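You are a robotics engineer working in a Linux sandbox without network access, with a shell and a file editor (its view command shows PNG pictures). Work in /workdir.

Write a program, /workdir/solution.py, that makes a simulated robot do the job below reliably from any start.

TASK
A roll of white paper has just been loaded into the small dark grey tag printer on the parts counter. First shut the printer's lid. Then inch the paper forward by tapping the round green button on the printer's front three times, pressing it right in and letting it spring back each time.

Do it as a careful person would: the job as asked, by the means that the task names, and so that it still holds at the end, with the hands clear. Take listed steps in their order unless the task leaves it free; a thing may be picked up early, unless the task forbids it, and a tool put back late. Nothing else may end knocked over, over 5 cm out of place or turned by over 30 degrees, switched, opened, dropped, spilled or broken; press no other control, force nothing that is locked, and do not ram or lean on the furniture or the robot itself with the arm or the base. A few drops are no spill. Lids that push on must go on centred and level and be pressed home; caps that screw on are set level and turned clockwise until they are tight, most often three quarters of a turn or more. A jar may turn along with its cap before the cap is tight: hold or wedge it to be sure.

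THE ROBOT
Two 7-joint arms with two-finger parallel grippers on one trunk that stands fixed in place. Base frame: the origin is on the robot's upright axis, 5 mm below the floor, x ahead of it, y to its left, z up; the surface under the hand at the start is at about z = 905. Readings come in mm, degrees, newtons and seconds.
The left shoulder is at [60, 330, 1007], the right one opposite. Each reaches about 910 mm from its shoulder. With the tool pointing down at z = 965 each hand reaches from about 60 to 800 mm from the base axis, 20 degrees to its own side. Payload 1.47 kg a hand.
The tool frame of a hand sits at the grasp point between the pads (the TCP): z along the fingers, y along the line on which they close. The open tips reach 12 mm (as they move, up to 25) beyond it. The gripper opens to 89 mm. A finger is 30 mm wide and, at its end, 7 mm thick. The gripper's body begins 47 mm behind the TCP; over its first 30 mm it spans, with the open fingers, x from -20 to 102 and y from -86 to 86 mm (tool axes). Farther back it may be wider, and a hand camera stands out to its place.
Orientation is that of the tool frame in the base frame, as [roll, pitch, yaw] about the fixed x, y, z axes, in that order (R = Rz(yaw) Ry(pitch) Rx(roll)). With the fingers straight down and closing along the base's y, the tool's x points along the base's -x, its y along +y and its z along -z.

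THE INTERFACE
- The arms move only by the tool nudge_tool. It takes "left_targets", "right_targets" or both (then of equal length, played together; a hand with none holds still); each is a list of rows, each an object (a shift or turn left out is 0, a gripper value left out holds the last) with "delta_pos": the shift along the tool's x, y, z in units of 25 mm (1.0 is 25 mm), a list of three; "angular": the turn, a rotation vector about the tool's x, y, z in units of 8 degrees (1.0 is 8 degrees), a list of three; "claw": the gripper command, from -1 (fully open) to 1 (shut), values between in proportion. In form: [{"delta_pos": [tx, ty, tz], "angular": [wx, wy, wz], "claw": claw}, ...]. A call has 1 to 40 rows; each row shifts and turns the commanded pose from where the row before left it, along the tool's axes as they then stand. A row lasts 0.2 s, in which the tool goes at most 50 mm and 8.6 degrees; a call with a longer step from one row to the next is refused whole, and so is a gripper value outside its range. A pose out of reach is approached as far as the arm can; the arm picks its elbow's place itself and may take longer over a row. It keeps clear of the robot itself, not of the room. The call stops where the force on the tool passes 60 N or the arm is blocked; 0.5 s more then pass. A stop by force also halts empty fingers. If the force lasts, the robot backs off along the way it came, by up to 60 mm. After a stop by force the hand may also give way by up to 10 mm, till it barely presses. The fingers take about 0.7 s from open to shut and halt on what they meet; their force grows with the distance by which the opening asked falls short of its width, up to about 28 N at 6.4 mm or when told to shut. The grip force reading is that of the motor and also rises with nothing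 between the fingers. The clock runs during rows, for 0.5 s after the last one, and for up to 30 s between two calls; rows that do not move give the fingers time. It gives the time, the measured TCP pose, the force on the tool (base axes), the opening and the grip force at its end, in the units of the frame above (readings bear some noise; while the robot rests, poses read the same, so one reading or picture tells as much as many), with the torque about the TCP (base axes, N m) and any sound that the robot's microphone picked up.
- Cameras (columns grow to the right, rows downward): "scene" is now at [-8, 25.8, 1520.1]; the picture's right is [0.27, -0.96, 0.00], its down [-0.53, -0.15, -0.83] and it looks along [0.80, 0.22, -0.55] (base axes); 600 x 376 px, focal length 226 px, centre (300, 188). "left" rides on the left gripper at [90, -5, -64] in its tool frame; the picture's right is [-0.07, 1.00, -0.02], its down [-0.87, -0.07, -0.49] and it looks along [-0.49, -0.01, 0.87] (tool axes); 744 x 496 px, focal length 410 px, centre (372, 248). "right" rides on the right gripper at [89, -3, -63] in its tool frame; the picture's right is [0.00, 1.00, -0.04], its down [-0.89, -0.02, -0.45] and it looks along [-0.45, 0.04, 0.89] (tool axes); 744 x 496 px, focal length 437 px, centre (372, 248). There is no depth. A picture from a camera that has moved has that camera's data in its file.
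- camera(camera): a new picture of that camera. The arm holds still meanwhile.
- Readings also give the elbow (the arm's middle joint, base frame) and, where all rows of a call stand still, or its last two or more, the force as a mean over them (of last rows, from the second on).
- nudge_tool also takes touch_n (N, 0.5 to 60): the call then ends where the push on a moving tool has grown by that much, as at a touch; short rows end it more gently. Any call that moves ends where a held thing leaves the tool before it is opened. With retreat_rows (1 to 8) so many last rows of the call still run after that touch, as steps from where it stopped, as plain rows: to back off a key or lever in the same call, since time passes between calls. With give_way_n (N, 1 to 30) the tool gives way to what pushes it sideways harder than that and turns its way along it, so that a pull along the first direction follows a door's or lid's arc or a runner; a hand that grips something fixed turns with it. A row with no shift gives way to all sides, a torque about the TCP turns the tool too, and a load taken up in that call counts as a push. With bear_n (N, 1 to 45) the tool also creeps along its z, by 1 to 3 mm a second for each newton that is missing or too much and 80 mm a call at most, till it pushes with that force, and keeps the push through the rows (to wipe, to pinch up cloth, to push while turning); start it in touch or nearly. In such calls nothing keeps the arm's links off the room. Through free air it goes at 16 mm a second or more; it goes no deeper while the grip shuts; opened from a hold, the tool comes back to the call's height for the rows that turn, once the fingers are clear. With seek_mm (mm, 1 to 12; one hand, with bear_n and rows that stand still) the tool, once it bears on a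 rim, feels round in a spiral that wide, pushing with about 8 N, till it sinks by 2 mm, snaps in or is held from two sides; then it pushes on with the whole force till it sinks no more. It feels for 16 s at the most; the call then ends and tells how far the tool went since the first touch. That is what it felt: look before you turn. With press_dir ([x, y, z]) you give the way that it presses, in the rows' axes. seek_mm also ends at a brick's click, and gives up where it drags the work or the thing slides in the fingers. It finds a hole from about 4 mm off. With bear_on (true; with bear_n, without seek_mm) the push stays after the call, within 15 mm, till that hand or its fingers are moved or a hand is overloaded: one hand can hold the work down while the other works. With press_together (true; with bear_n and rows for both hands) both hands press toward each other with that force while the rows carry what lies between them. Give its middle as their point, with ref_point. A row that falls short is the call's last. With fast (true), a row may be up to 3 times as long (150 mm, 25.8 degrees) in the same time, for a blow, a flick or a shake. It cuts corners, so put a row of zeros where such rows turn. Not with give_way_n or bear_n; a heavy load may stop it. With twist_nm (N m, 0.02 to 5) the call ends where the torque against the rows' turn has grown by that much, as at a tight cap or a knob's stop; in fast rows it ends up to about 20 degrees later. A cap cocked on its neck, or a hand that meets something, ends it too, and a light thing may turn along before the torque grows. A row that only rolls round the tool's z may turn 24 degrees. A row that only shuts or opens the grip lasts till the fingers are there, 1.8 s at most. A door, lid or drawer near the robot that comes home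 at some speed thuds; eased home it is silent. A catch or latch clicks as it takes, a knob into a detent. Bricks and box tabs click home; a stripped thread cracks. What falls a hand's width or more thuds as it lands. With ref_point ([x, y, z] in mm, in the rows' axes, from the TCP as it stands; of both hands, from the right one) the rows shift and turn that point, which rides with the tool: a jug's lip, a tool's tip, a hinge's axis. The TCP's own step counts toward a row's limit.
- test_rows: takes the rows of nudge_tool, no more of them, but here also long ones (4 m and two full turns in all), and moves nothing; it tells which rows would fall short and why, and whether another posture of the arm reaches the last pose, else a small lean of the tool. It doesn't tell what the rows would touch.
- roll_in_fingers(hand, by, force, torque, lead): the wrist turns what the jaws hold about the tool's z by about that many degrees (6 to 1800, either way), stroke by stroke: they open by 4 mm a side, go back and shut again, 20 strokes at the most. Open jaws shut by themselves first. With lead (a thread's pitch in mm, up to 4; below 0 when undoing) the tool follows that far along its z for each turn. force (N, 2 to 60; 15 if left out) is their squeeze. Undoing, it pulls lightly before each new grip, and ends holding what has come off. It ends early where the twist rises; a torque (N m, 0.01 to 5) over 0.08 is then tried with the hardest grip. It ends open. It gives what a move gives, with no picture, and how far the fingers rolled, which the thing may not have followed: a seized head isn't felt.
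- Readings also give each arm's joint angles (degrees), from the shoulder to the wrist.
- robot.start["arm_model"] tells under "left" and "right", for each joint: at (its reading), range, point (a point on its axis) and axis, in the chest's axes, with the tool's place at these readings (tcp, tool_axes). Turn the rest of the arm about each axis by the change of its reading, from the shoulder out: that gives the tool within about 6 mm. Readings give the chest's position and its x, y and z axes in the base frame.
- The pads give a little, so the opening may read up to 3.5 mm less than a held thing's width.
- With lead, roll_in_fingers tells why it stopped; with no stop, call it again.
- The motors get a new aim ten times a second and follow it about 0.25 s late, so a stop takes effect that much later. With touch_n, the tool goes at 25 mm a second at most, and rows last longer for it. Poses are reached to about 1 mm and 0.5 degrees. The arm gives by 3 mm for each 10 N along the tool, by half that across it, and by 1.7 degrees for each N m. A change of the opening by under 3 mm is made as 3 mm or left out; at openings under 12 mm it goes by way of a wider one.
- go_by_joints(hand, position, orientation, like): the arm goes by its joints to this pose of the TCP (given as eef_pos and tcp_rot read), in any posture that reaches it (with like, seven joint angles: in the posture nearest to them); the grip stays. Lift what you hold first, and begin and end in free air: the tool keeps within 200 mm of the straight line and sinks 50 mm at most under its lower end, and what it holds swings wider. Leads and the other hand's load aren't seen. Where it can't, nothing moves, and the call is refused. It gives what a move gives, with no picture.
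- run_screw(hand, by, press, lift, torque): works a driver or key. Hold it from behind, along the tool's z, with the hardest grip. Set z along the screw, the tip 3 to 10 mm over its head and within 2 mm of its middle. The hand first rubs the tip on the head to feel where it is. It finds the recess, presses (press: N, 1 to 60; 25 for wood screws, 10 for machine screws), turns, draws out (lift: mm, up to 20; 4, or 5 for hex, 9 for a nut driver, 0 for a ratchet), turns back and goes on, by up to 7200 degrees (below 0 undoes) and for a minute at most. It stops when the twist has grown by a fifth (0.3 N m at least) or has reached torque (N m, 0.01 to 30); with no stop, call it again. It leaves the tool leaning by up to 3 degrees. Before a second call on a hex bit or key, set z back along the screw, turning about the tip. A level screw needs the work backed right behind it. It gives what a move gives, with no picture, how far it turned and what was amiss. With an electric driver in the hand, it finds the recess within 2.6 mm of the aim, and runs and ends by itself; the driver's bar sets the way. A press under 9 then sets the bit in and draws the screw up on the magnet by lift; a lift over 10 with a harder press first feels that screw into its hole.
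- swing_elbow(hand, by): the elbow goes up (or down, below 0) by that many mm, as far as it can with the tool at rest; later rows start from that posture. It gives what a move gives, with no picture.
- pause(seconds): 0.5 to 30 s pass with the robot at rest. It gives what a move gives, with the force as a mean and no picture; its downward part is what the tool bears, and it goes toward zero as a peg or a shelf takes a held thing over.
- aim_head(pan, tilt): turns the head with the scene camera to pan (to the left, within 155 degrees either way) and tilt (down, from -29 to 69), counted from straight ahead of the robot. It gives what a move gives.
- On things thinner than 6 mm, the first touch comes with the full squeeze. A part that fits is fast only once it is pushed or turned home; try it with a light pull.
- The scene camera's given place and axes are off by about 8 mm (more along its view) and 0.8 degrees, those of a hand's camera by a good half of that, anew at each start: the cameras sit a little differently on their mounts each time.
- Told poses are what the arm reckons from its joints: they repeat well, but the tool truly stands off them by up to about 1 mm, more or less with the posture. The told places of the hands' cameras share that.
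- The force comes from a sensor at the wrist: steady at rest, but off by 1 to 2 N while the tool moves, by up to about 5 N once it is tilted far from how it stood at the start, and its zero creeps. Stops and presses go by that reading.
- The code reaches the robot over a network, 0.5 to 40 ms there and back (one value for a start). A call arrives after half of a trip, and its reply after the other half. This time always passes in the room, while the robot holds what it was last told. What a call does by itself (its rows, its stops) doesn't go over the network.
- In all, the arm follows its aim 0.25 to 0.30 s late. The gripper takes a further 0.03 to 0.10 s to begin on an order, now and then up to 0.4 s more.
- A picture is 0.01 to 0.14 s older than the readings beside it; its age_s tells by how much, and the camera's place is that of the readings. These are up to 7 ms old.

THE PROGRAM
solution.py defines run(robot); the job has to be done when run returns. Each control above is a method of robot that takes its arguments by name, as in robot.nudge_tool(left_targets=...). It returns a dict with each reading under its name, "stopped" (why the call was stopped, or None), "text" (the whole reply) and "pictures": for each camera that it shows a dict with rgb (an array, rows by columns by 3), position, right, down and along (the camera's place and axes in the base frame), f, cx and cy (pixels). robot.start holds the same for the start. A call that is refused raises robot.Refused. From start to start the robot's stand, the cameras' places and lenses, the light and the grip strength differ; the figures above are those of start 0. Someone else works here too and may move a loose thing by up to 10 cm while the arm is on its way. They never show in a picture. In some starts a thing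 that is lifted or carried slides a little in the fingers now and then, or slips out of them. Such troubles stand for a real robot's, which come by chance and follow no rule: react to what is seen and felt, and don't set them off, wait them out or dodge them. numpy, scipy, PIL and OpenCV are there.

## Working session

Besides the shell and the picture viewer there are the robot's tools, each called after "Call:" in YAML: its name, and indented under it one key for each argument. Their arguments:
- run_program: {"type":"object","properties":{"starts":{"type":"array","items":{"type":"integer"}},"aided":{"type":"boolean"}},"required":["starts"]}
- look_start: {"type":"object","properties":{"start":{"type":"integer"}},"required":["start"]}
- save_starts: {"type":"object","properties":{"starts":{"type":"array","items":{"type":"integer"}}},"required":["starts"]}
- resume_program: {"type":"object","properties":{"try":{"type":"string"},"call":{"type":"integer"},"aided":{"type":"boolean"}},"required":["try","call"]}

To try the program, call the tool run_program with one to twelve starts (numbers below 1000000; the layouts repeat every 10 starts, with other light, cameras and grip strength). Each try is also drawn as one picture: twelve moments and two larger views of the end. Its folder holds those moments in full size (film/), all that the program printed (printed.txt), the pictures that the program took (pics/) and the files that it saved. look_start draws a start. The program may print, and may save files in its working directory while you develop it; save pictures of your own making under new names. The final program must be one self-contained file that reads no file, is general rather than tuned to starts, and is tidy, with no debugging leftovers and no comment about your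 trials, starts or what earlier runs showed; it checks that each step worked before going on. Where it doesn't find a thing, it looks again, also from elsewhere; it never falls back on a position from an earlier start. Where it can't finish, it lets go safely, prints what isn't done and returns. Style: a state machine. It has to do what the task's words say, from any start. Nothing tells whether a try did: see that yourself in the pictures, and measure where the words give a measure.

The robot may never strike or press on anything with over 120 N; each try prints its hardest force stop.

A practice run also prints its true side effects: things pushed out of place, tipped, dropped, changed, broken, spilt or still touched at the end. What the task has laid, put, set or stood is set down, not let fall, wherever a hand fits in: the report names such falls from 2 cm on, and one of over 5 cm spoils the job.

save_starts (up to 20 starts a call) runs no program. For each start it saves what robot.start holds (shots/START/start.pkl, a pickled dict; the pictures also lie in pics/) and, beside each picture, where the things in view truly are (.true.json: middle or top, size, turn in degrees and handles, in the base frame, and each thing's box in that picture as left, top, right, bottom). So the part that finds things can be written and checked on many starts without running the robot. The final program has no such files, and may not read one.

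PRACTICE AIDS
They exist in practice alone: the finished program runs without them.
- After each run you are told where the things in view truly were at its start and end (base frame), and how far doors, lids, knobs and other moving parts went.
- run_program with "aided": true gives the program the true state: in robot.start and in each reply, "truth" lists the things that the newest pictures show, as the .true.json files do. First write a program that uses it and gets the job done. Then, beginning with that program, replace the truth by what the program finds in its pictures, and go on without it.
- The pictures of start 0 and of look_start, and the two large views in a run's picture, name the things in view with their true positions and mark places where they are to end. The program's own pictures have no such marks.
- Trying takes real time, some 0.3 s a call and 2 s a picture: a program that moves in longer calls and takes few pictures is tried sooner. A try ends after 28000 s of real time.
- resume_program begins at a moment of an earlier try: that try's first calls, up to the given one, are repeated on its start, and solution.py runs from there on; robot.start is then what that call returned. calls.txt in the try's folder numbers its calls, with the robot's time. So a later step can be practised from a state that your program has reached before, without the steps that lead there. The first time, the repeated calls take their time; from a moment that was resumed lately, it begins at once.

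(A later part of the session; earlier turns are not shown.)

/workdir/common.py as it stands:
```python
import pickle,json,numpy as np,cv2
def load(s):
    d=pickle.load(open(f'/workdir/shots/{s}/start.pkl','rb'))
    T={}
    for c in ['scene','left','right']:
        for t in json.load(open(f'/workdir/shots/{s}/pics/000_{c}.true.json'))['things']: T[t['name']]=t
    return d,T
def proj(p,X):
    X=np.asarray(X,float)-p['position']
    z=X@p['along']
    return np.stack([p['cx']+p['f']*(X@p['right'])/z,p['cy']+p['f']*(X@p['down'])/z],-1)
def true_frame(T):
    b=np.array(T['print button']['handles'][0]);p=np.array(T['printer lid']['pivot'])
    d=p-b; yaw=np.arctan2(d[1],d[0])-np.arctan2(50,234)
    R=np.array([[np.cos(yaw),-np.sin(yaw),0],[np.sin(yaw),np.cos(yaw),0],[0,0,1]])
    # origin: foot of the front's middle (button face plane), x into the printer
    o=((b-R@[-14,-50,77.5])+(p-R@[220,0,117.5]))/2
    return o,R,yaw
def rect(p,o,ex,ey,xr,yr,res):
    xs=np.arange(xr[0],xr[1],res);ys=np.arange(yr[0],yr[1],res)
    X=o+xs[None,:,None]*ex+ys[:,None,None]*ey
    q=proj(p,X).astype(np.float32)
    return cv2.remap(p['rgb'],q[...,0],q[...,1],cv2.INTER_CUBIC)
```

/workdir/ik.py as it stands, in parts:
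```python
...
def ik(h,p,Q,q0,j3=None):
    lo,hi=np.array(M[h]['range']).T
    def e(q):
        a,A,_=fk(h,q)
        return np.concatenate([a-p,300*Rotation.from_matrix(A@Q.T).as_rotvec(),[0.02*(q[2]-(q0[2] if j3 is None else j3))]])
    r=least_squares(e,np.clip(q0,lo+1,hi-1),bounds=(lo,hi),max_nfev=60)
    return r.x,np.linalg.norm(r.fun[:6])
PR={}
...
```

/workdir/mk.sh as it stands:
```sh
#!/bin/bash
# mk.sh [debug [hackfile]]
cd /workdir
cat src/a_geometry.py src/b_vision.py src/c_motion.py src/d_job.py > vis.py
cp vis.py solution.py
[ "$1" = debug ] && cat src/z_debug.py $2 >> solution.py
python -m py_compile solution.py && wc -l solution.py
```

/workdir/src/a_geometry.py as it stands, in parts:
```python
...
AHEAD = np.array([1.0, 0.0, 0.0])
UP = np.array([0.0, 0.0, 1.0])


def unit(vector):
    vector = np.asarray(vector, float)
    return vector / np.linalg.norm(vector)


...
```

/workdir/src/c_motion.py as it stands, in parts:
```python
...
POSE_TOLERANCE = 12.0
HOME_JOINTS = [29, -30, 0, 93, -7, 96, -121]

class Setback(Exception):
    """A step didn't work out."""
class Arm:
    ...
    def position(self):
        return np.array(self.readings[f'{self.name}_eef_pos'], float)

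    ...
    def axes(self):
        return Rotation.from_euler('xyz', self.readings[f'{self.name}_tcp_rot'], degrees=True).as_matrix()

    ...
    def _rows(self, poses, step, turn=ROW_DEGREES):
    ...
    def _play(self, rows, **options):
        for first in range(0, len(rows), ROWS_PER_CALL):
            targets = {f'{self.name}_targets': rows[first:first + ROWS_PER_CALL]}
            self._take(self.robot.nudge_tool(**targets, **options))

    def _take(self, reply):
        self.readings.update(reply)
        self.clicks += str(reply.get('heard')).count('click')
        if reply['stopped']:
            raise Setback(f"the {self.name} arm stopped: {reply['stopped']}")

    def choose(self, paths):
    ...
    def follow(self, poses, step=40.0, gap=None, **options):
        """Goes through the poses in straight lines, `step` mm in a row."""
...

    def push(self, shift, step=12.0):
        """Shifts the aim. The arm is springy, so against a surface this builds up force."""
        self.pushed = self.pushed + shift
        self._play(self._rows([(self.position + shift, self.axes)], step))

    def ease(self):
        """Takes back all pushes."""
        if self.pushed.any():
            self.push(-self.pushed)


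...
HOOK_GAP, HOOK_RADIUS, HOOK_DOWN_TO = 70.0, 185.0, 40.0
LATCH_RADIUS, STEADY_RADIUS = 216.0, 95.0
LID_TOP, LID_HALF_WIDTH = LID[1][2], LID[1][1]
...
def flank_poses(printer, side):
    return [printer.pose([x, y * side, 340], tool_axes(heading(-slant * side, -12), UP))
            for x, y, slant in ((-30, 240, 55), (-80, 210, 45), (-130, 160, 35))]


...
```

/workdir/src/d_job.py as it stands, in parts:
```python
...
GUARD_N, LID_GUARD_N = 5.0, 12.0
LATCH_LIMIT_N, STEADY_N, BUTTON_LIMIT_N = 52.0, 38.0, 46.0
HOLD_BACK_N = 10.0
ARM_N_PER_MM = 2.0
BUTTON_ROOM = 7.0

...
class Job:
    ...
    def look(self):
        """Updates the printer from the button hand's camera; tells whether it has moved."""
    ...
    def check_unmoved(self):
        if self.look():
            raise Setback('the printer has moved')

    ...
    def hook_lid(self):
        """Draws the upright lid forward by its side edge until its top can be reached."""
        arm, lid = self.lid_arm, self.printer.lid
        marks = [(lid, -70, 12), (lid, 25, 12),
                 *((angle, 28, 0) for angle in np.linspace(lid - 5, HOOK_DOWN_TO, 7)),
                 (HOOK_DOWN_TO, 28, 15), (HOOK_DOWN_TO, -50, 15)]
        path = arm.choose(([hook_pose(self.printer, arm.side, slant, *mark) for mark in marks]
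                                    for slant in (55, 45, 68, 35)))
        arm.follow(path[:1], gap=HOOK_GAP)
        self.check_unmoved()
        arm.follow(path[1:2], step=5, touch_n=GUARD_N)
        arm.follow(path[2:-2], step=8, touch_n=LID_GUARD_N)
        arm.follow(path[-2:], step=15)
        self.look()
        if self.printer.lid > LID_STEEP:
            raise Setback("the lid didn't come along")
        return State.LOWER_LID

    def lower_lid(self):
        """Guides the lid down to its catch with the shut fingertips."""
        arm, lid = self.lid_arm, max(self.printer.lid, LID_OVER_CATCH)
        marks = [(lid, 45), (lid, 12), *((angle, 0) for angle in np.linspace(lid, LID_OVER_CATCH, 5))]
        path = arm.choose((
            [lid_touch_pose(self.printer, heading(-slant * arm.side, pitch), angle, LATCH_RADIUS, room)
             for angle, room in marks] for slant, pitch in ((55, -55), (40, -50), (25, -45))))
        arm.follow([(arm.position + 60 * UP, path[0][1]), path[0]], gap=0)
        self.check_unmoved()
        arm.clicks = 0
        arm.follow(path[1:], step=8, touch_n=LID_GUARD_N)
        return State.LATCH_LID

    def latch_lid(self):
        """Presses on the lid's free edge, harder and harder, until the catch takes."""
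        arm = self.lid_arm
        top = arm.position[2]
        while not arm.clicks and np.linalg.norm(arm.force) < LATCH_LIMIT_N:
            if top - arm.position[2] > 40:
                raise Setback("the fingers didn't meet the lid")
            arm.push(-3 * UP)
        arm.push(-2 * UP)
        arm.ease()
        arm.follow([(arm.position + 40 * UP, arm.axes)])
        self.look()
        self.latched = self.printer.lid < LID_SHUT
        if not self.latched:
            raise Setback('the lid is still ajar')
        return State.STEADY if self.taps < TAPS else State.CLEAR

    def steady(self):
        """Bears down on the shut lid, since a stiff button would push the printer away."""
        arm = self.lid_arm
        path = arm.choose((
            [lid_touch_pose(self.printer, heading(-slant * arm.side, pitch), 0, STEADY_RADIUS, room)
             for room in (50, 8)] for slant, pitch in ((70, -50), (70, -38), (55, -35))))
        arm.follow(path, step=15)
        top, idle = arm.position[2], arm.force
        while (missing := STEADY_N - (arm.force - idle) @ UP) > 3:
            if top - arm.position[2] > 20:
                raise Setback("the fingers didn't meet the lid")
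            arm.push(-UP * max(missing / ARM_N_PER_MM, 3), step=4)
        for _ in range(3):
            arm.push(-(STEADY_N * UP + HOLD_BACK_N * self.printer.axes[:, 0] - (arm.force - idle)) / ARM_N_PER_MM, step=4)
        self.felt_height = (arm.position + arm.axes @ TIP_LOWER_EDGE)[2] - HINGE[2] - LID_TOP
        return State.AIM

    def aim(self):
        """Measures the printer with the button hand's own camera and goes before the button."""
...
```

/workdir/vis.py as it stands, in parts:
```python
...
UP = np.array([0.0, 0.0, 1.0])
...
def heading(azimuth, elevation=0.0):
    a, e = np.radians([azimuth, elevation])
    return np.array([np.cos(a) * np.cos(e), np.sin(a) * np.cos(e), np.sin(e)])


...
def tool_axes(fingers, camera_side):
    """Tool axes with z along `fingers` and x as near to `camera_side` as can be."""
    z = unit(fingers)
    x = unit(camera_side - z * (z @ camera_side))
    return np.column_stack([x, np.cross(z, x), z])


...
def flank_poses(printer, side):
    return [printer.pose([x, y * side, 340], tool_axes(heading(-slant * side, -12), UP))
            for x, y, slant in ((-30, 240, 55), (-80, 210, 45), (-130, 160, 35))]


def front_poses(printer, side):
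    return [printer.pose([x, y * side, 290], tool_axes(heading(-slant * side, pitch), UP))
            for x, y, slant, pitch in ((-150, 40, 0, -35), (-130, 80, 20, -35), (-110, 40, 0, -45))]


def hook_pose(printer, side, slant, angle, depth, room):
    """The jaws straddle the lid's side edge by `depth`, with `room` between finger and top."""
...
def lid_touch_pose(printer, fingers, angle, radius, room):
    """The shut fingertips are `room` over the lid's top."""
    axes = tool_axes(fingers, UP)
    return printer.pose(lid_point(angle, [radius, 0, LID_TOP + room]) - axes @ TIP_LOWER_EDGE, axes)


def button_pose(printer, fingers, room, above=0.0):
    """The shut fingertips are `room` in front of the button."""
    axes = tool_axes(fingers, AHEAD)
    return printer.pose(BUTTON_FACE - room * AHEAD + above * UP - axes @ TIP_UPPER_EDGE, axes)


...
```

```bash
cd /workdir && sed -n 4,48p runs/008_start7/log.txt | grep -v -E "camera|test every" | cut -c1-170 | awk 'NR<24||NR>33'; echo;  sed -n 4,34p runs/008_start12/log.txt | grep -v -E "camera|test every|locate"| cut -c1-260; echo; sed -n 18,60p runs/008_start26/log.txt | grep -v -E "camera|test every|locate"| cut -c1-170
```

```text
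SURVEY true [596.7  26.  893.5   4.9  95. ]
    go l 2.4 tcp [-220.5  193.7  411. ] F [-0.1  0.7  1.4] Fo [0 0 0] J [30, -31, -1, 95, -7, 95, -120] lid 95.0 btn -0.0
    go r 4.2 tcp [-255.  -205.3  411.2] F [-0.3  0.1 -0.1] Fo [0 1 1] J [29, -31, 0, 95, -7, 95, -121] lid 95.0 btn -0.0
    nu r 6.5 tcp [-243.5 -213.5  406.9] F [-0.1  0.6  0.4] Fo [0 0 2] J [62, -44, -20, 105, -18, 85, -176] lid 95.0 btn -0.0
      locate 0.77 btn True [ 2.5  6.8 -6.2  0.  -0.1] 0.1s
    nu l 8.4 tcp [-200.4   73.7  324.1] F [-0.2  1.3  1.8] Fo [0 1 0] J [39, -33, 6, 120, -21, 64, -138] lid 95.0 btn -0.0
      locate 0.71 btn True [ 7.1 -0.9  0.7  0.6 -2.9] 0.1s
    nu l 14.4 tcp [-24.2 238.2 340.3] F [-0.7 -0.8  4.4] Fo [0 1 1] J [25, -27, -28, 126, 72, 46, -95] lid 95.0 btn -0.0
      locate 0.59 btn False [ 1.  -5.3 -1.6  0.1  0. ] 0.8s
      calibrate [0.77, 0.68, 0.58] [-0.2 -1.3 -4.3  0.3 -0.3] felt (None,) [ 0.2  0.1  0.1 -1.1  0.1 -3.2] [ 0.3 -0.1  0.1 -4.1  0.1 -8. ]
      locate 0.78 btn True [ 0.2 -1.8 -4.4  0.2 -0.5] 0.1s
HOOK_LID true [596.7  26.  893.5   4.9  95. ]
    nu l 17.2 tcp [171.2 136.1 320.6] F [-1.2 -0.3  5.4] Fo [0 1 0] J [26, 19, -30, 85, 89, 53, -98] lid 95.0 btn -0.0
      locate 0.76 btn True [-0.8 -1.6 -4.3  0.2 -0.5] 0.1s
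    nu l 21.9 tcp [224.4  60.  291. ] F [-1.1 -1.1  4.8] Fo [0 1 0] J [26, 34, -27, 68, 92, 48, -93] lid 95.0 btn -0.0
    nu l 30.0 tcp [ 60.1  75.3 207.2] F [-0.4 -1.1  3.8] Fo [0 1 0] J [40, 3, -25, 111, 64, 33, -138] lid 37.0 btn -0.0
    nu l 32.2 tcp [ 35.5 126.2 262. ] F [-1.  -1.1  3.2] Fo [0 1 0] J [38, -7, -27, 113, 51, 38, -129] lid 37.0 btn -0.0
      locate 0.93 btn True [ 1.  -1.4 -4.4  0.2  0.2] 0.1s
LOWER_LID true [596.7  26.  893.5   4.9  37. ]
    nu l 35.4 tcp [ 75.7   2.2 312.8] F [-0.8 -0.9  1.6] Fo [0 0 0] J [37, 23, -24, 62, 29, 68, -37] lid 37.0 btn -0.0
      locate 0.94 btn True [ 0.8 -1.3 -4.4  0.2  0.2] 0.1s
    nu l 42.7 tcp [  2.6   2.2 166.4] F [-0.8 -0.7  2.1] Fo [0 1 0] J [45, 6, -20, 108, 26, 37, -41] lid 3.6 btn -0.0
LATCH_LID true [596.7  26.  893.5   4.9   3.6]

SURVEY true [729.1  16.4 894.5  50.8  95. ]
    go l 6.1 tcp [-90.4 401.8 410.5] F [ 0.   0.  -0.1] Fo [0 0 0] J [30, -31, 0, 94, -7, 95, -121] lid 95.0 btn -0.0
    go r 7.9 tcp [-401.8  149.7  410.5] F [ 0.  -0.2  0.5] Fo [0 0 0] J [29, -31, 0, 95, -7, 96, -121] lid 95.0 btn -0.0
    nu r 10.4 tcp [-290.4  100.2  403.2] F [-0.2 -0.4  0.7] Fo [0 0 0] J [76, -28, -34, 94, -19, 77, -175] lid 95.0 btn -0.0
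    nu l 12.4 tcp [-76.7 242.9 332.6] F [0.2 0.3 0.3] Fo [0 0 0] J [34, -20, 1, 109, -23, 61, -141] lid 95.0 btn -0.0
    nu l 20.3 tcp [-29.3 238.7 337.7] F [ 0.2 -0.1  0. ] Fo [0 0 0] J [-20, -38, 30, 138, -51, -4, 68] lid 95.0 btn -0.0
      calibrate [0.71, 0.62, 0.6] [ 0.9 -0.2 -0.7  0.3  0.2] felt (None,) [-0.1 -0.   0.1  2.2  2.7  4.9] [ 0.4 -0.1  0.5 -1.  -2.9 -8.2]
HOOK_LID true [729.1  16.4 894.5  50.8  95. ]
    nu l 24.8 tcp [169.5 137.2 321.8] F [0.3 0.1 0. ] Fo [0 0 1] J [-118, -11, 115, 108, -43, -13, 45] lid 95.0 btn -0.0
    nu l 30.2 tcp [223.8  62.2 297.6] F [ 0.7  0.4 -0.5] Fo [0 0 1] J [-163, -25, 163, 87, -38, -8, 38] lid 95.0 btn -0.0
    nu l 38.5 tcp [ 60.7  76.  210.5] F [0.8 0.5 0.2] Fo [0 0 1] J [-134, -12, 150, 106, -34, 13, -12] lid 38.0 btn -0.0
    nu l 40.8 tcp [ 34.3 127.6 266.3] F [0.1 0.2 0. ] Fo [0 0 1] J [-128, 3, 149, 112, -43, 22, -9] lid 38.0 btn -0.0
LOWER_LID true [729.3  16.7 894.5  50.6  38. ]
    test left hand would fall short: row 4 (row 4: the arm is stretched; short by 15.0 mm and 6.0 degrees; another posture of the arm reaches the last pose)
    test left hand would fall short: row 4 (row 4: the arm is stretched; short by 10.0 mm and 5.0 degrees; another posture of the arm reaches the last pose)

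      calibrate [0.7, 0.65, 0.55] [ 0.7  0.2 -3.8 -0.3 -0.4] felt (None,) [ 0.2  0.3 -0.6  3.   1.8 -5.4] [ 0.3  0.1 -0.4  0.6 -2.   6.4]
HOOK_LID true [641.1  32.9 891.5  45.6  95. ]
    nu l 23.3 tcp [171.  134.5 318.3] F [ 0.1 -0.2  0. ] Fo [0 0 1] J [25, -7, -21, 126, -18, -15, 8] lid 95.0 btn -0.0
    nu l 27.8 tcp [224.6  59.9 293. ] F [-0.3 -0.3  0.1] Fo [0 0 0] J [20, 14, -24, 101, -57, -18, 52] lid 95.0 btn -0.0
    nu l 36.0 tcp [ 63.1  75.4 208.3] F [ 0.4 -0.   0.2] Fo [0 0 0] J [39, -4, -22, 123, -51, 8, -4] lid 37.5 btn -0.0
    nu l 37.9 tcp [ 36.6 126.6 263.7] F [ 0.1 -0.6 -0.5] Fo [0 0 1] J [41, -19, -20, 128, -45, 20, -13] lid 37.5 btn -0.0
LOWER_LID true [641.1  32.9 891.5  45.6  37.5]
    nu l 41.9 tcp [ 77.6   4.  313.7] F [ 0.3 -0.1 -0.4] Fo [0 0 1] J [37, 18, -18, 70, -1, 58, 12] lid 37.5 btn -0.0
    nu l 50.0 tcp [  3.4   2.1 165.8] F [ 0.1 -0.1  0.2] Fo [0 0 1] J [45, 12, -17, 102, -14, 34, 28] lid 3.1 btn -0.0
LATCH_LID true [641.1  32.9 891.5  45.6   3.1]
    nu l 50.8 tcp [  3.2   2.1 163.6] F [-0.1 -0.1  1.9] Fo [0 0 0] J [45, 12, -17, 102, -14, 34, 28] lid 2.5 btn -0.0
    nu l 51.6 tcp [  3.5   2.1 162.8] F [0.  0.7 4.7] Fo [0 0 0] J [45, 12, -17, 102, -14, 34, 28] lid 2.4 btn -0.0
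    nu l 52.3 tcp [  3.5   2.1 162.3] F [-1.7  3.3  7.3] Fo [0 0 0] J [45, 12, -17, 102, -14, 34, 28] lid 2.3 btn -0.0
    nu l 53.1 tcp [  3.2   2.2 161.8] F [-2.   4.2 10.1] Fo [0 0 1] J [45, 12, -17, 103, -14, 33, 28] lid 2.1 btn -0.0
    nu l 53.9 tcp [  3.1   2.3 161.3] F [-1.9  5.6 12.5] Fo [0 0 1] J [45, 12, -17, 103, -14, 33, 29] lid 1.9 btn -0.0
    nu l 54.6 tcp [  3.1   2.4 160.5] F [-2.3  6.7 14.8] Fo [0 0 0] J [45, 12, -17, 103, -14, 33, 29] lid 1.8 btn -0.0
    nu l 55.4 tcp [  3.1   2.4 160. ] F [-2.5  7.5 17.1] Fo [0 0 1] J [45, 12, -17, 103, -14, 32, 29] lid 1.7 btn -0.0
    nu l 56.1 tcp [  2.7   2.5 155.8] F [-2.8  6.7 16.3] Fo [0 0 0] J [45, 12, -17, 104, -14, 32, 29] lid 0.6 btn -0.0 heard: click
    nu l 56.9 tcp [  3.    2.5 154.5] F [-3.1  5.4 16.6] Fo [0 0 1] J [45, 12, -17, 104, -14, 32, 29] lid 0.2 btn -0.0
    nu l 58.0 tcp [  4.1   2.1 164.7] F [-0.1 -0.3 -0.1] Fo [0 0 1] J [44, 12, -17, 102, -14, 34, 28] lid -0.0 btn -0.0
    nu l 59.6 tcp [  4.1   2.2 204.4] F [-0.3 -0.1 -0.1] Fo [0 0 1] J [44, 11, -16, 97, -13, 40, 26] lid -0.0 btn -0.0
STEADY true [641.1  32.9 891.5  45.6  -0. ]
    nu l 62.5 tcp [123.5   5.1 154.8] F [-0.1 -0.2  0.1] Fo [0 0 1] J [27, 18, -11, 98, 19, 25, -22] lid -0.0 btn -0.0
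    nu l 64.1 tcp [123.    5.2 153.4] F [-3.4  5.3 16.4] Fo [0 0 1] J [26, 18, -11, 100, 20, 23, -23] lid -0.0 btn -0.0
    nu l 65.3 tcp [122.8   5.6 153.2] F [-5.6  8.3 26.6] Fo [0 0 0] J [26, 17, -10, 100, 21, 22, -24] lid -0.0 btn -0.0
    nu l 66.2 tcp [122.8   5.7 153.1] F [-6.5 10.1 30.9] Fo [0 0 1] J [26, 17, -10, 101, 21, 21, -24] lid -0.0 btn -0.0
    nu l 67.5 tcp [123.    5.1 153.5] F [-0.8  0.8  1.9] Fo [0 0 0] J [26, 17, -10, 101, 21, 21, -24] lid -0.0 btn -0.0 stops so far: 1 stopped in row 1 (left hand): the 
RECOVER true [641.1  32.9 891.5  45.6  -0. ]
    nu l 69.0 tcp [123.7   5.4 191.7] F [-0.4  0.2  0. ] Fo [0 0 0] J [26, 15, -11, 97, 18, 26, -21] lid -0.0 btn -0.0 stops so far: 1
```

```bash
cd /workdir && grep -B3 -A0 "blocked" runs/008_start7/log.txt | cut -c1-120 | head -14; awk '/^LATCH/{n=0;on=1;next} on&&/blocked/{print "steps before block",n;on=0} {n++}' runs/008_start7/log.txt; grep -B2 "blocked" runs/008_start26/log.txt | cut -c1-120 | tail -12; grep -h "^left err" runs/004_start2/printed.txt runs/005_start6/printed.txt | cut -c1-100
```

```text
    nu l 52.2 tcp [  2.8   2.6 159. ] F [-10.7   3.3  36.7] Fo [0 0 0] J [45, 5, -19, 111, 29, 32, -44] lid 1.8 btn -0.0
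    nu l 53.0 tcp [  2.8   2.5 158.6] F [-11.8   3.8  39.7] Fo [0 0 0] J [45, 5, -19, 111, 30, 32, -44] lid 1.8 btn -0.0
    nu l 53.7 tcp [  3.    2.4 158.3] F [-12.8   4.1  42.8] Fo [0 0 0] J [45, 5, -19, 111, 30, 32, -45] lid 1.7 btn -0.0
    nu l 54.9 tcp [  4.    3.2 161.8] F [-2.2  0.2  7.9] Fo [0 0 0] J [44, 5, -18, 111, 30, 32, -45] lid 2.5 btn -0.0 st
--
    nu l 93.1 tcp [  4.3   2.  159.1] F [-9.4  3.9 35.7] Fo [0 1 0] J [28, 5, -1, 111, 26, 32, -42] lid 1.9 btn -0.0 sto
    nu l 93.9 tcp [  4.3   2.1 158.9] F [-9.2  2.8 37.5] Fo [0 0 0] J [28, 5, -1, 111, 26, 32, -42] lid 1.8 btn -0.0 sto
    nu l 94.6 tcp [  4.2   2.2 158.6] F [-10.4   3.3  40.7] Fo [0 1 0] J [28, 5, -1, 111, 27, 32, -42] lid 1.8 btn -0.0 
    nu l 95.8 tcp [  4.4   2.6 161.9] F [-2.4  0.2  7.5] Fo [0 1 0] J [27, 5, -1, 111, 27, 31, -43] lid 2.5 btn -0.0 sto
--
    nu l 132.7 tcp [  5.    2.2 158.9] F [-10.1   3.9  35.1] Fo [0 1 0] J [35, 5, -9, 110, 27, 33, -42] lid 1.9 btn -0.0
    nu l 133.4 tcp [  5.2   2.2 158.7] F [-11.    3.8  38.1] Fo [0 1 0] J [35, 5, -9, 110, 27, 32, -42] lid 1.8 btn -0.0
    nu l 134.1 tcp [  5.1   2.3 158.4] F [-11.9   3.7  41.2] Fo [0 1 0] J [35, 5, -9, 111, 27, 32, -43] lid 1.7 btn -0.0
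    nu l 135.3 tcp [  5.6   2.6 161.6] F [-2.4  0.   7.2] Fo [1 0 0] J [34, 5, -8, 111, 28, 32, -43] lid 2.5 btn -0.0 st
steps before block 15
steps before block 15
steps before block 15
steps before block 16
steps before block 16
steps before block 15
steps before block 15
--
    nu l 205.6 tcp [121.5   5.3 153. ] F [-5.  10.8 30.7] Fo [0 0 0] J [1, 18, 17, 102, 2, 20, -11] lid -0.0 btn -0.0 st
    nu l 206.4 tcp [121.4   5.4 152.9] F [-3.8  9.3 33.4] Fo [0 0 1] J [1, 18, 17, 102, 2, 19, -11] lid -0.0 btn -0.0 st
    nu l 207.7 tcp [121.5   5.1 153.3] F [-0.6  0.9  2. ] Fo [0 0 0] J [1, 17, 17, 102, 2, 19, -11] lid -0.0 btn -0.0 st
--
    nu l 241.1 tcp [123.3   6.5 153. ] F [-4.8 11.  30.6] Fo [0 0 0] J [-3, 18, 22, 102, -2, 20, -8] lid -0.0 btn -0.0 s
    nu l 241.9 tcp [123.3   6.6 152.9] F [-5.5 12.4 34.5] Fo [0 0 0] J [-3, 18, 22, 102, -2, 19, -8] lid -0.0 btn -0.0 s
    nu l 243.1 tcp [123.3   6.5 153.2] F [-1.1  0.6  2.2] Fo [0 0 0] J [-3, 18, 22, 102, -2, 19, -8] lid -0.0 btn -0.0 s
--
    nu l 275.3 tcp [122.7   3.9 153.2] F [-4.4  7.9 23.7] Fo [0 0 0] J [11, 17, 6, 101, 9, 20, -15] lid -0.0 btn -0.0 st
    nu l 276.3 tcp [122.6   4.  153.1] F [-5.9 10.6 29.9] Fo [0 0 0] J [11, 17, 6, 101, 9, 20, -15] lid -0.0 btn -0.0 st
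    nu l 277.8 tcp [122.9   3.7 153.4] F [-1.5  0.9  2.3] Fo [0 0 0] J [11, 17, 6, 102, 9, 19, -16] lid -0.0 btn -0.0 st
left err [-218.8  157.2   58.9] J [43.4, 20.8, 3.7, 22.8, -13.1, 134.3, -127.1] F [-0.1, 0.2, 0.2] g
left err [-0.7  0.2 -0.5] J [19.3, -20.0, -1.7, 90.9, -4.9, 89.5, 12.8] F [-0.1, 0.2, 0.1] gap 88.7 
left err [ 0.2  0.6 -1. ] J [-5.4, -24.0, 21.9, 127.5, -45.6, 9.7, 57.1] F [-0.6, 0.3, -0.3] gap 88.
left err [ 0.5 -0.9  1.2] J [-29.2, 10.5, 33.3, 96.2, -91.5, 1.1, 81.3] F [-0.7, -0.1, 0.0] gap 70.0
left err [ 0.1 -0.2 -0.1] J [-21.7, 29.1, 33.2, 78.5, -89.6, 7.7, 71.0] F [-0.7, 0.2, -0.3] gap 70.0
left err [-1.   0.5 -0.4] J [-23.4, 14.7, 46.4, 102.9, -65.0, 22.6, 6.6] F [-0.2, 0.4, 0.3] gap 70.0
left err [ 0.8 -0.1  0.2] J [-32.0, -4.0, 50.9, 112.6, -32.1, 19.2, -16.3] F [-0.7, 0.3, -0.2] gap 7
left err [-1.5  1.4  1.7] J [4.6, 43.6, 44.5, 35.6, -45.2, 75.8, 25.3] F [-0.6, 0.4, 0.9] gap 0.0 st
left err [ 1.5  0.5 -1.8] J [-7.4, 32.4, 45.8, 79.4, -48.1, 50.6, 45.9] F [-0.4, 0.0, -0.4] gap 0.0 
left err [  1.1   1.1 -17.3] J [-5.1, 32.7, 45.7, 73.3, -45.1, 56.8, 42.3] F [-0.4, 0.2, -0.8] gap 0
left err [ 2.5 15.   0.7] J [37.3, 59.3, 27.8, 19.8, -60.1, 84.1, 94.7] F [-0.2, 0.2, -0.2] gap 0.0 
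left err [-0.2  0.7 -0.7] J [26.0, 52.9, 25.7, 49.7, -59.8, 68.0, 114.2] F [-0.3, 0.1, -0.3] gap 0.0
left err [ 3.5  5.5 -0.1] J [26.4, 53.1, 25.0, 49.1, -59.6, 68.2, 114.3] F [-0.4, 0.5, -0.4] gap 0.0
left err [ 95.7   0.5 -65.5] J [38.7, 61.5, 21.2, 21.0, -55.6, 82.4, 103.6] F [-0.2, 0.2, -0.5] gap 
left err [0.4 0.6 0.4] J [44.5, -7.7, 13.5, 93.4, -35.0, 84.6, -103.5] F [0.4, 0.1, 0.0] gap 88.8 st
left err [-1.2 -0.2 -0.1] J [15.5, -20.2, 0.2, 91.0, -2.1, 89.3, 6.0] F [0.3, 0.1, -0.4] gap 88.8 st
left err [0.2 0.4 0.2] J [2.3, -52.5, 15.0, 155.5, -15.1, -1.6, 27.1] F [0.2, 0.4, 0.3] gap 88.8 sto
left err [ 0.7 -0.5  0.9] J [13.1, -6.7, -11.4, 124.8, -28.3, -14.9, 19.8] F [0.3, -0.1, 0.4] gap 70
left err [-0.4  0.  -0.7] J [9.7, 11.8, -8.8, 106.8, -31.8, -16.2, 26.0] F [0.2, 0.0, 0.5] gap 70.0 
left err [-0.2 -0.1  0.5] J [61.2, -6.0, -43.4, 122.5, -54.5, 11.4, -2.4] F [0.5, 0.5, 0.9] gap 70.0
left err [-0.5  0.1 -0.7] J [62.1, -23.3, -37.1, 126.8, -58.3, 26.5, -4.1] F [0.4, 0.1, 0.2] gap 70.
left err [0.1 0.4 1.3] J [54.1, 19.2, -42.4, 75.1, 9.8, 55.6, 5.1] F [0.1, 0.2, 0.0] gap 0.0 stop No
left err [-0.4  0.4 -0.2] J [68.3, 13.7, -45.1, 104.1, -0.5, 32.4, 17.7] F [0.2, 0.4, 0.6] gap 0.0 s
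left err [0.7 0.6 0.8] J [85.6, 35.5, -58.6, 81.5, -2.7, 52.9, 93.2] F [0.3, 0.5, 0.0] gap 0.0 stop 
left err [ 0.1 -1.4 -0.6] J [81.4, 38.9, -55.5, 91.1, -1.4, 39.2, 93.5] F [0.1, 0.1, -0.2] gap 0.0 s
left err [-0.1 -0.5  0.5] J [157.7, 28.9, -129.8, 117.2, -6.9, 52.5, 85.1] F [-0.1, -0.1, 0.1] gap 0
```

```bash
cd /workdir && sed -n 20,30p runs/008_start7/calls.txt | cut -c1-120; sed -n 20,42p runs/008_start26/calls.txt | cut -c1-80
cat src/a_geometry.py > solution.py; cat >> solution.py <<'E'
np.set_printoptions(precision=1,suppress=True,linewidth=200)
def run(robot):
    L=dict(robot.start)
    def ax(): return Rotation.from_euler('xyz',L['left_tcp_rot'],degrees=True).as_matrix()
    def go(tag,ds,**kw):
        if 'press_dir' in kw: kw['press_dir']=(unit(kw['press_dir'])@ax()).tolist()
        o=robot.nudge_tool(left_targets=[{'delta_pos':(np.array(d,float)@ax()/25).tolist()} for d in ds],**kw);L.update(o)
        t={x['name']:x for x in o['truth']}
        ex=[l[:200] for l in o['text'].split('\n') if not l.startswith(('time_s','left_','right_','chest','head')) and 'allow a turn' not in l]
        print(tag,o['time_s'],o['left_eef_pos'],o['left_ft_force'],t.get('printer lid',{}).get('now'),*ex)
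    go('pos',[(-12,0,-2)])
    for n in (12,25,36,45):
        go(f'bear{n}',[(0,0,0)]*5,bear_n=n,press_dir=(0,0,-1))
    go('still',[(0,0,0)]*2)
    go('on45',[(0,0,0)]*10,bear_n=45,press_dir=(0,0,-1),bear_on=True)
    go('still',[(0,0,0)]*2)
    go('more',[(0,0,-3)])
    go('up',[(0,0,10)]*2)
    go('up',[(0,0,10)]*2)
E
```

```text
20 32.2 s camera
21 32.3 s test_rows
22 35.4 s nudge_tool
23 35.4 s camera
24 42.7 s nudge_tool
25 43.4 s nudge_tool
26 44.2 s nudge_tool
27 44.9 s nudge_tool
28 45.6 s nudge_tool
29 46.4 s nudge_tool
30 47.1 s nudge_tool
20 37.9 s camera
21 38.1 s test_rows
22 41.9 s nudge_tool
23 41.9 s camera
24 50.0 s nudge_tool
25 50.8 s nudge_tool
26 51.6 s nudge_tool
27 52.3 s nudge_tool
28 53.1 s nudge_tool
29 53.9 s nudge_tool
30 54.6 s nudge_tool
31 55.4 s nudge_tool
32 56.1 s nudge_tool
33 56.9 s nudge_tool
34 58.0 s nudge_tool
35 59.6 s nudge_tool
36 59.6 s camera
37 59.8 s test_rows
38 62.5 s nudge_tool
39 64.1 s nudge_tool
40 65.3 s nudge_tool
41 66.2 s nudge_tool
42 67.5 s nudge_tool
```

Call:
resume_program:
  try: "008_start7"
  call: 24
  aided: true

```text
start 7: the program ran to its end; ended at 57 s after 11 calls; force stops 0; side effects: none; picture: runs/009_start7/film.png
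truly, at the start (base frame, mm): printer lid middle [826.0, 46.0, 1123.0], turned to 95.0 degrees (shut 0.0, open 95.0); print button middle [592.0, -25.0, 971.0], slid to -0.0 (shut 0.0, open 4.0); delivered oil filter middle [374.0, -170.0, 948.0], turned -117.0 degrees; delivered brake pads box middle [370.0, 13.0, 931.0], turned -67.0 degrees
truly, at the end (base frame, mm): printer lid middle [704.0, 35.0, 1011.0], turned to -0.0 degrees (shut 0.0, open 95.0); print button middle [592.0, -25.0, 971.0], slid to -0.0 (shut 0.0, open 4.0); tag printer middle [647.0, 30.0, 948.0], turned -85.0 degrees; roll of tag paper middle [711.0, 36.0, 941.0], turned -85.0 degrees; delivered brake pads box middle [370.0, 13.0, 931.0], turned -67.0 degrees; tag printer's cord middle [800.0, -48.0, 910.0]; delivered oil filter middle [374.0, -170.0, 948.0], turned -117.0 degrees; scale pan middle [672.0, -360.0, 951.0], slid to -0.0 (shut 0.0, open 3.0); core scale middle [672.0, -360.0, 918.0], turned -142.0 degrees
truly, parts that move: printer lid turns from 0 (shut) to 95 (open) degrees: 95 at the start, -0 to 95 on the way, -0 at the end; print button slides from 0 (shut) to 4 (open) mm: -0 at the start, -0 to -0 on the way, -0 at the end; scale pan slides from 0 (shut) to 3 (open) mm: -0 at the start, -0 to -0 on the way, -0 at the end
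pos 43.4 [587.2, 27.9, 1057.4] [-0.8, -0.6, 2.1] 3.1
bear12 45.0 [587.8, 28.1, 1054.6] [-3.2, -0.4, 10.7] 2.4
bear25 46.5 [587.3, 28.4, 1053.2] [-6.3, 1.3, 23.6] 2.1
bear36 48.0 [587.7, 28.3, 1051.8] [-10.4, 3.0, 35.6] 1.8
bear45 49.6 [587.5, 28.4, 1050.8] [-11.8, 2.8, 44.4] 1.6
still 50.5 [587.5, 28.4, 1050.7] [-11.6, 2.7, 44.4] 1.6
on45 53.0 [587.4, 28.4, 1044.4] [-12.2, 3.4, 45.7] -0.0 heard: click
still 54.0 [587.4, 28.4, 1044.4] [-12.0, 3.3, 45.7] -0.0
more 55.2 [588.3, 28.8, 1044.8] [-1.1, -1.1, 4.3] -0.0 stops so far: 1 stopped in row 1 (left hand): the arm was blocked; the commanded pose is now the measured one
up 56.1 [588.3, 28.5, 1063.5] [-0.8, -0.9, 1.9] -0.0 stops so far: 1
up 57.1 [588.7, 28.2, 1084.0] [-0.8, -1.0, 1.9] -0.0 stops so far: 1
```

Call:
resume_program:
  try: "008_start26"
  call: 24
  aided: true

```text
start 26: the program ran to its end; ended at 65 s after 11 calls; force stops 0; side effects: none; picture: runs/010_start26/film.png
truly, at the start (base frame, mm): printer lid middle [802.0, 198.0, 1121.0], turned to 95.0 degrees (shut 0.0, open 95.0); print button middle [670.0, -8.0, 969.0], slid to -0.0 (shut 0.0, open 4.0); brake cleaner can cap middle [591.0, -161.0, 1082.0], turned 128.0 degrees; delivered brake pads box middle [442.0, -105.0, 930.0], turned -34.0 degrees; brake cleaner can middle [591.0, -161.0, 990.0], turned 128.0 degrees
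truly, at the end (base frame, mm): printer lid middle [716.0, 110.0, 1010.0], turned to -0.0 degrees (shut 0.0, open 95.0); print button middle [670.0, -8.0, 969.0], slid to -0.0 (shut 0.0, open 4.0); tag printer middle [676.0, 69.0, 947.0], turned -44.0 degrees; roll of tag paper middle [721.0, 115.0, 940.0], turned -44.0 degrees; brake cleaner can cap middle [591.0, -161.0, 1082.0], turned 128.0 degrees; brake cleaner can middle [591.0, -161.0, 990.0], turned 128.0 degrees; delivered brake pads box middle [442.0, -105.0, 930.0], turned -34.0 degrees; tag printer's cord middle [844.0, 109.0, 908.0]; delivered oil filter middle [683.0, -243.0, 947.0], turned -74.0 degrees; scale pan middle [964.0, -192.0, 949.0], slid to -0.0 (shut 0.0, open 3.0); core scale middle [964.0, -192.0, 917.0], turned -59.0 degrees
truly, parts that move: printer lid turns from 0 (shut) to 95 (open) degrees: 95 at the start, -0 to 95 on the way, -0 at the end; print button slides from 0 (shut) to 4 (open) mm: -0 at the start, -0 to -0 on the way, -0 at the end; scale pan slides from 0 (shut) to 3 (open) mm: -0 at the start, -0 to -0 on the way, -0 at the end
pos 50.8 [629.7, 36.7, 1054.7] [0.0, -0.4, -0.1] 2.6
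bear12 52.4 [629.6, 36.5, 1052.0] [-4.9, 2.4, 10.7] 2.0
bear25 53.9 [629.1, 36.3, 1044.0] [-7.7, 3.5, 19.1] -0.0 heard: click
bear36 55.5 [628.7, 36.6, 1043.8] [-13.3, 6.6, 35.3] -0.0
bear45 57.5 [628.8, 36.6, 1044.2] [-1.3, 0.6, 2.9] -0.0 stops so far: 1 stopped in row 5 (left hand): the arm was blocked; the commanded pose is now the measured one
still 58.5 [629.3, 36.4, 1044.1] [-1.9, 0.2, 2.5] -0.0 stops so far: 1
on45 61.1 [628.6, 36.8, 1043.6] [-17.9, 9.9, 45.1] -0.0 stops so far: 1
still 62.0 [628.6, 36.8, 1043.6] [-18.0, 9.9, 44.9] -0.0 stops so far: 1
more 63.3 [628.6, 36.6, 1044.1] [-2.7, 0.3, 3.3] -0.0 stops so far: 2 stopped in row 1 (left hand): the arm was blocked; the commanded pose is now the measured one
up 64.2 [630.2, 36.4, 1062.6] [0.0, 0.0, -0.2] -0.0 stops so far: 2
up 65.2 [630.0, 36.6, 1082.9] [0.1, -0.2, -0.1] -0.0 stops so far: 2
```

```bash
cd /workdir && cat > t4.py <<'E'
from ik import *
for s in (4,2,6):
    P=PR[s]
    for pose in flank_poses(P,1)[:1]+[P.pose([-30,240,340],tool_axes(heading(-55,-25),UP))]+[hook_pose(P,1,55,*m) for m in ((95,-70,12),(95,25,12),(65,28,0),(40,28,0),(40,-50,15))]:
        q,e=ik('left',*pose,np.array([10,0,0,100,0,30,0.]));print(s,'hook',q,round(e,1))
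    for sl,pi in ((55,-55),(55,-45),(55,-35)):
        for room in (45,20):
            q,e=ik('left',*lid_touch_pose(P,heading(-sl,pi),38,216,room),np.array([10,0,0,100,0,30,0.]));print(s,'lower',sl,pi,room,q,round(e,1))
    for sl,pi in ((70,-50),(70,-38)):
        q,e=ik('left',*lid_touch_pose(P,heading(-sl,pi),0,95,50),np.array([10,0,0,100,0,30,0.]));print(s,'steady',sl,pi,q,round(e,1))
    for pose in front_poses(P,-1)+[button_pose(P,heading(-30,-55),*m) for m in ((70,170),(45,90),(0,0))]:
        q,e=ik('right',*pose,np.array([10,0,0,100,0,30,0.]));print(s,'front',q,round(e,1))
E
python t4.py
```

```text
4 hook [ -23.  -12.   -0.  115.   81.   73. -100.] 0.0
4 hook [-21. -11.  -0. 108.  66.  72. -89.] 0.0
4 hook [ -4.  26.  -0.  71.  76.  56. -93.] 0.0
4 hook [  3.  41.   0.  52.  73.  50. -86.] 0.0
4 hook [   1.   17.    5.   87.   65.   44. -123.] 0.1
4 hook [ -64.   27.   83.  107.   19.   27. -116.] 0.1
4 hook [  96.  -27.  -81.  107.   17.   36. -114.] 0.0
4 lower 55 -55 45 [ 14.  27.   0.  52.  22.  74. -39.] 0.0
4 lower 55 -55 20 [ 15.  20.   0.  65.  22.  67. -41.] 0.0
4 lower 55 -45 45 [ 13.  17.   0.  72.  32.  58. -49.] 0.0
4 lower 55 -45 20 [ 13.  12.   0.  81.  33.  53. -51.] 0.0
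4 lower 55 -35 45 [ 12.  11.   0.  85.  46.  47. -61.] 0.0
4 lower 55 -35 20 [ 13.   8.   0.  92.  48.  44. -64.] 0.0
4 steady 70 -50 [ 10.  35.   0.  59.  36.  66. -66.] 0.0
4 steady 70 -38 [  8.  29.   0.  73.  53.  59. -81.] 0.0
4 front [ 54. -11.   0. 112. -54.  52.  75.] 0.0
4 front [ 39. -19.   0. 125. -33.  24.  40.] 0.0
4 front [ 49.  -3.   0.  99. -38.  55.  60.] 0.0
4 front [ 52.  14.   0.  75. -34.  84.  45.] 0.0
4 front [ 49.  16.   0.  85. -36.  73.  50.] 0.0
4 front [ 45.  25.   0.  87. -38.  62.  54.] 0.0
2 hook [ 22. -31.   0. 133. -89.  17.  93.] 0.0
2 hook [ 25. -30.   0. 130. -50.  24.  57.] 0.0
2 hook [  4.   7.  -4.  98. -87.  -5.  81.] 0.1
2 hook [ 20.  25. -15.  90.   7.  -9.  -5.] 0.0
2 hook [ 12.  14.  -0.  96. -52.   9.  16.] 0.0
2 hook [ 18.  11.   0. 104. -47.  16.  -4.] 0.0
2 hook [ 20.  -2.   0. 112. -39.  21. -11.] 0.0
2 lower 55 -55 45 [ 25.  47. -11.  23.  -1.  75.  15.] 15.3
2 lower 55 -55 20 [ 26.  48. -11.  23.  -1.  75.  17.] 4.4
2 lower 55 -45 45 [ 23.  31.   0.  54. -16.  52.  23.] 0.0
2 lower 55 -45 20 [ 24.  28.   0.  62. -19.  48.  27.] 0.0
2 lower 55 -35 45 [ 22.  22.   0.  74. -27.  33.  34.] 0.0
2 lower 55 -35 20 [ 23.  21.   0.  78. -31.  31.  38.] 0.0
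2 steady 70 -50 [16. 33.  0. 68.  4. 39. -5.] 0.0
2 steady 70 -38 [ 16.  27.   0.  85.   9.  16. -10.] 0.0
2 front [ 11.   3.   0.  99.  51.  43. -67.] 0.0
2 front [  2.  23.   0.  70.  54.  71. -80.] 0.0
2 front [ 14.  13.   0.  82.  33.  51. -50.] 0.0
2 front [ 20.  15.  -0.  82.   0.  49. -36.] 0.0
2 front [ 21.  19.   0.  88.  -1.  37. -34.] 0.0
2 front [ 23.  31.   0.  86.  -3.  28. -31.] 0.0
6 hook [ 15. -50.   0. 150. -67.   6.  68.] 0.0
6 hook [ 23. -49.   0. 145. -33.  23.  37.] 0.0
6 hook [ -3.  -6.  -0. 121. -50. -15.  41.] 0.0
6 hook [  3.  12.   0. 107. -26. -15.  19.] 0.0
6 hook [ 10.   0.   0. 116. -49.   0.  10.] 0.0
6 hook [ 17.  -4.   0. 124. -45.   8.  -9.] 0.0
6 hook [ 19. -18.   0. 130. -30.  16. -23.] 0.0
6 lower 55 -55 45 [23. 18.  0. 69. -9. 60. 16.] 0.0
6 lower 55 -55 20 [ 24.  15.   0.  75. -10.  56.  18.] 0.0
6 lower 55 -45 45 [ 23.   9.   0.  86. -15.  41.  21.] 0.0
6 lower 55 -45 20 [ 24.   8.   0.  91. -17.  38.  24.] 0.0
6 lower 55 -35 45 [ 22.   4.   0.  99. -25.  25.  30.] 0.0
6 lower 55 -35 20 [ 23.   3.   0. 102. -30.  23.  36.] 0.0
6 steady 70 -50 [ 16.  16.   0.  94.  10.  31. -15.] 0.0
6 steady 70 -38 [ 18.  12.   0. 106.  26.  11. -30.] 0.0
6 front [ 20. -16.   0. 121.  45.  30. -56.] 0.0
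6 front [  8.  -1.  -0. 102.  55.  57. -80.] 0.0
6 front [ 21.  -6.   0. 107.  27.  40. -39.] 0.0
6 front [ 27.  -2.   0. 103.  -9.  45. -19.] 0.0
6 front [ 28.   4.   0. 109. -13.  34. -15.] 0.0
6 front [ 28.  17.   0. 107. -19.  23.  -8.] 0.0
```

```bash
cd /workdir && python - <<'E'
s=open('src/c_motion.py').read()
s=s.replace('''    def ease(self):''','''    def bear_down(self, force, sideways=0.0, **options):
        """Presses down with `force` while the aim shifts `sideways`; the force stays on."""
        rows = self._rows([(self.position + sideways, self.axes)], 4) + [{'delta_pos': [0, 0, 0]}] * 8
        self.pushed = self.pushed + sideways
        self.pushed[2] = -force / SOFTEST_N_PER_MM
        self._play(rows, bear_n=force, press_dir=(-UP @ self.axes).tolist(), **options)

    def ease(self):''')
s=s.replace("HOME_JOINTS =","SOFTEST_N_PER_MM, STIFFEST_N_PER_MM = 0.6, 2.0\nHOME_JOINTS =")
s=s.replace("tool_axes(heading(-slant * side, -12), UP)","tool_axes(heading(-slant * side, -22), UP)")
s=s.replace('''        if reply['stopped']:
''','''        if reply['stopped']:
            self.pushed = np.zeros(3)
''')
open('src/c_motion.py','w').write(s)
s=open('src/d_job.py').read()
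s=s.replace("ARM_N_PER_MM = 2.0\n","").replace("ARM_N_PER_MM","STIFFEST_N_PER_MM")
s=s.replace("LATCH_LIMIT_N, STEADY_N, BUTTON_LIMIT_N = 52.0, 38.0, 46.0","LATCH_FORCES_N = (8.0, 22.0, 45.0)\nSTEADY_N, BUTTON_LIMIT_N = 40.0, 46.0")
s=s.replace("(55, 45, 68, 35)","(55, 47, 63)").replace("((55, -55), (40, -50), (25, -45))","((55, -45), (55, -35), (70, -40), (40, -45))").replace("marks = [(lid, 45), (lid, 12)","marks = [(lid, 35), (lid, 12)")
a=s.index("        top = arm.position[2]\n        while not arm.clicks");b=s.index("        self.look()\n        self.latched")
s=s[:a]+'''        above = (arm.position + 40 * UP, arm.axes)
        for force in LATCH_FORCES_N:
            arm.bear_down(force)
            if arm.clicks:
                break
        else:
            arm.push(-7 * UP, 0 * UP, 0 * UP, 30 * UP)
        arm.follow([above])
'''+s[b:]
a=s.index("        top, idle = arm.position[2], arm.force");b=s.index("        self.felt_height = (arm")
s=s[:a]+'''        top, idle = arm.position[2], arm.force
        arm.bear_down(STEADY_N / 2)
        for _ in range(3):
            excess = arm.force - idle - HOLD_BACK_N / 2 * self.printer.axes[:, 0]
            arm.push(excess * LEVEL / STIFFEST_N_PER_MM)
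        arm.bear_down(STEADY_N, sideways=arm.pushed * LEVEL, bear_on=True)
        if top - arm.position[2] > 20 or (arm.force - idle) @ UP < 0.7 * STEADY_N:
            raise Setback("the fingers didn't meet the lid")
'''+s[b:]
open('src/d_job.py','w').write(s)
s=open('src/c_motion.py').read()
s=s.replace('''    def push(self, shift, step=12.0):
        """Shifts the aim. The arm is springy, so against a surface this builds up force."""
        self.pushed = self.pushed + shift
        self._play(self._rows([(self.position + shift, self.axes)], step))
''','''    def push(self, *shifts, step=12.0):
        """Shifts the aim. The arm is springy, so against a surface this builds up force."""
        totals = np.cumsum(shifts, axis=0)
        self.pushed = self.pushed + totals[-1]
        self._play(self._rows([(self.position + total, self.axes) for total in totals], step))
''').replace("LATCH_RADIUS, STEADY_RADIUS = 216.0","LATCH_RADIUS, STEADY_RADIUS = 225.0")
open('src/c_motion.py','w').write(s)
s=open('src/a_geometry.py').read()
s=s.replace("UP = np.array([0.0, 0.0, 1.0])\n","UP = np.array([0.0, 0.0, 1.0])\nLEVEL = np.array([1.0, 1.0, 0.0])\n")
open('src/a_geometry.py','w').write(s)
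E
cat > sh.sh <<'E'
#!/bin/bash
# sh.sh rundir [from-state] [n]
awk -v s="^${2:-SEARCH}" '$0~s{on=1} on' /workdir/runs/$1/log.txt | grep -v -E "camera|test every" | sed -E 's/\[ +/[/g; s/ +/ /g; s/stops so far: [0-9]+//; s/ true \[.*//; s/-0\.0/0/g' | head -${3:-70} | cut -c1-${4:-220}
E
chmod +x sh.sh; ./mk.sh debug
```

```text
898 solution.py
```

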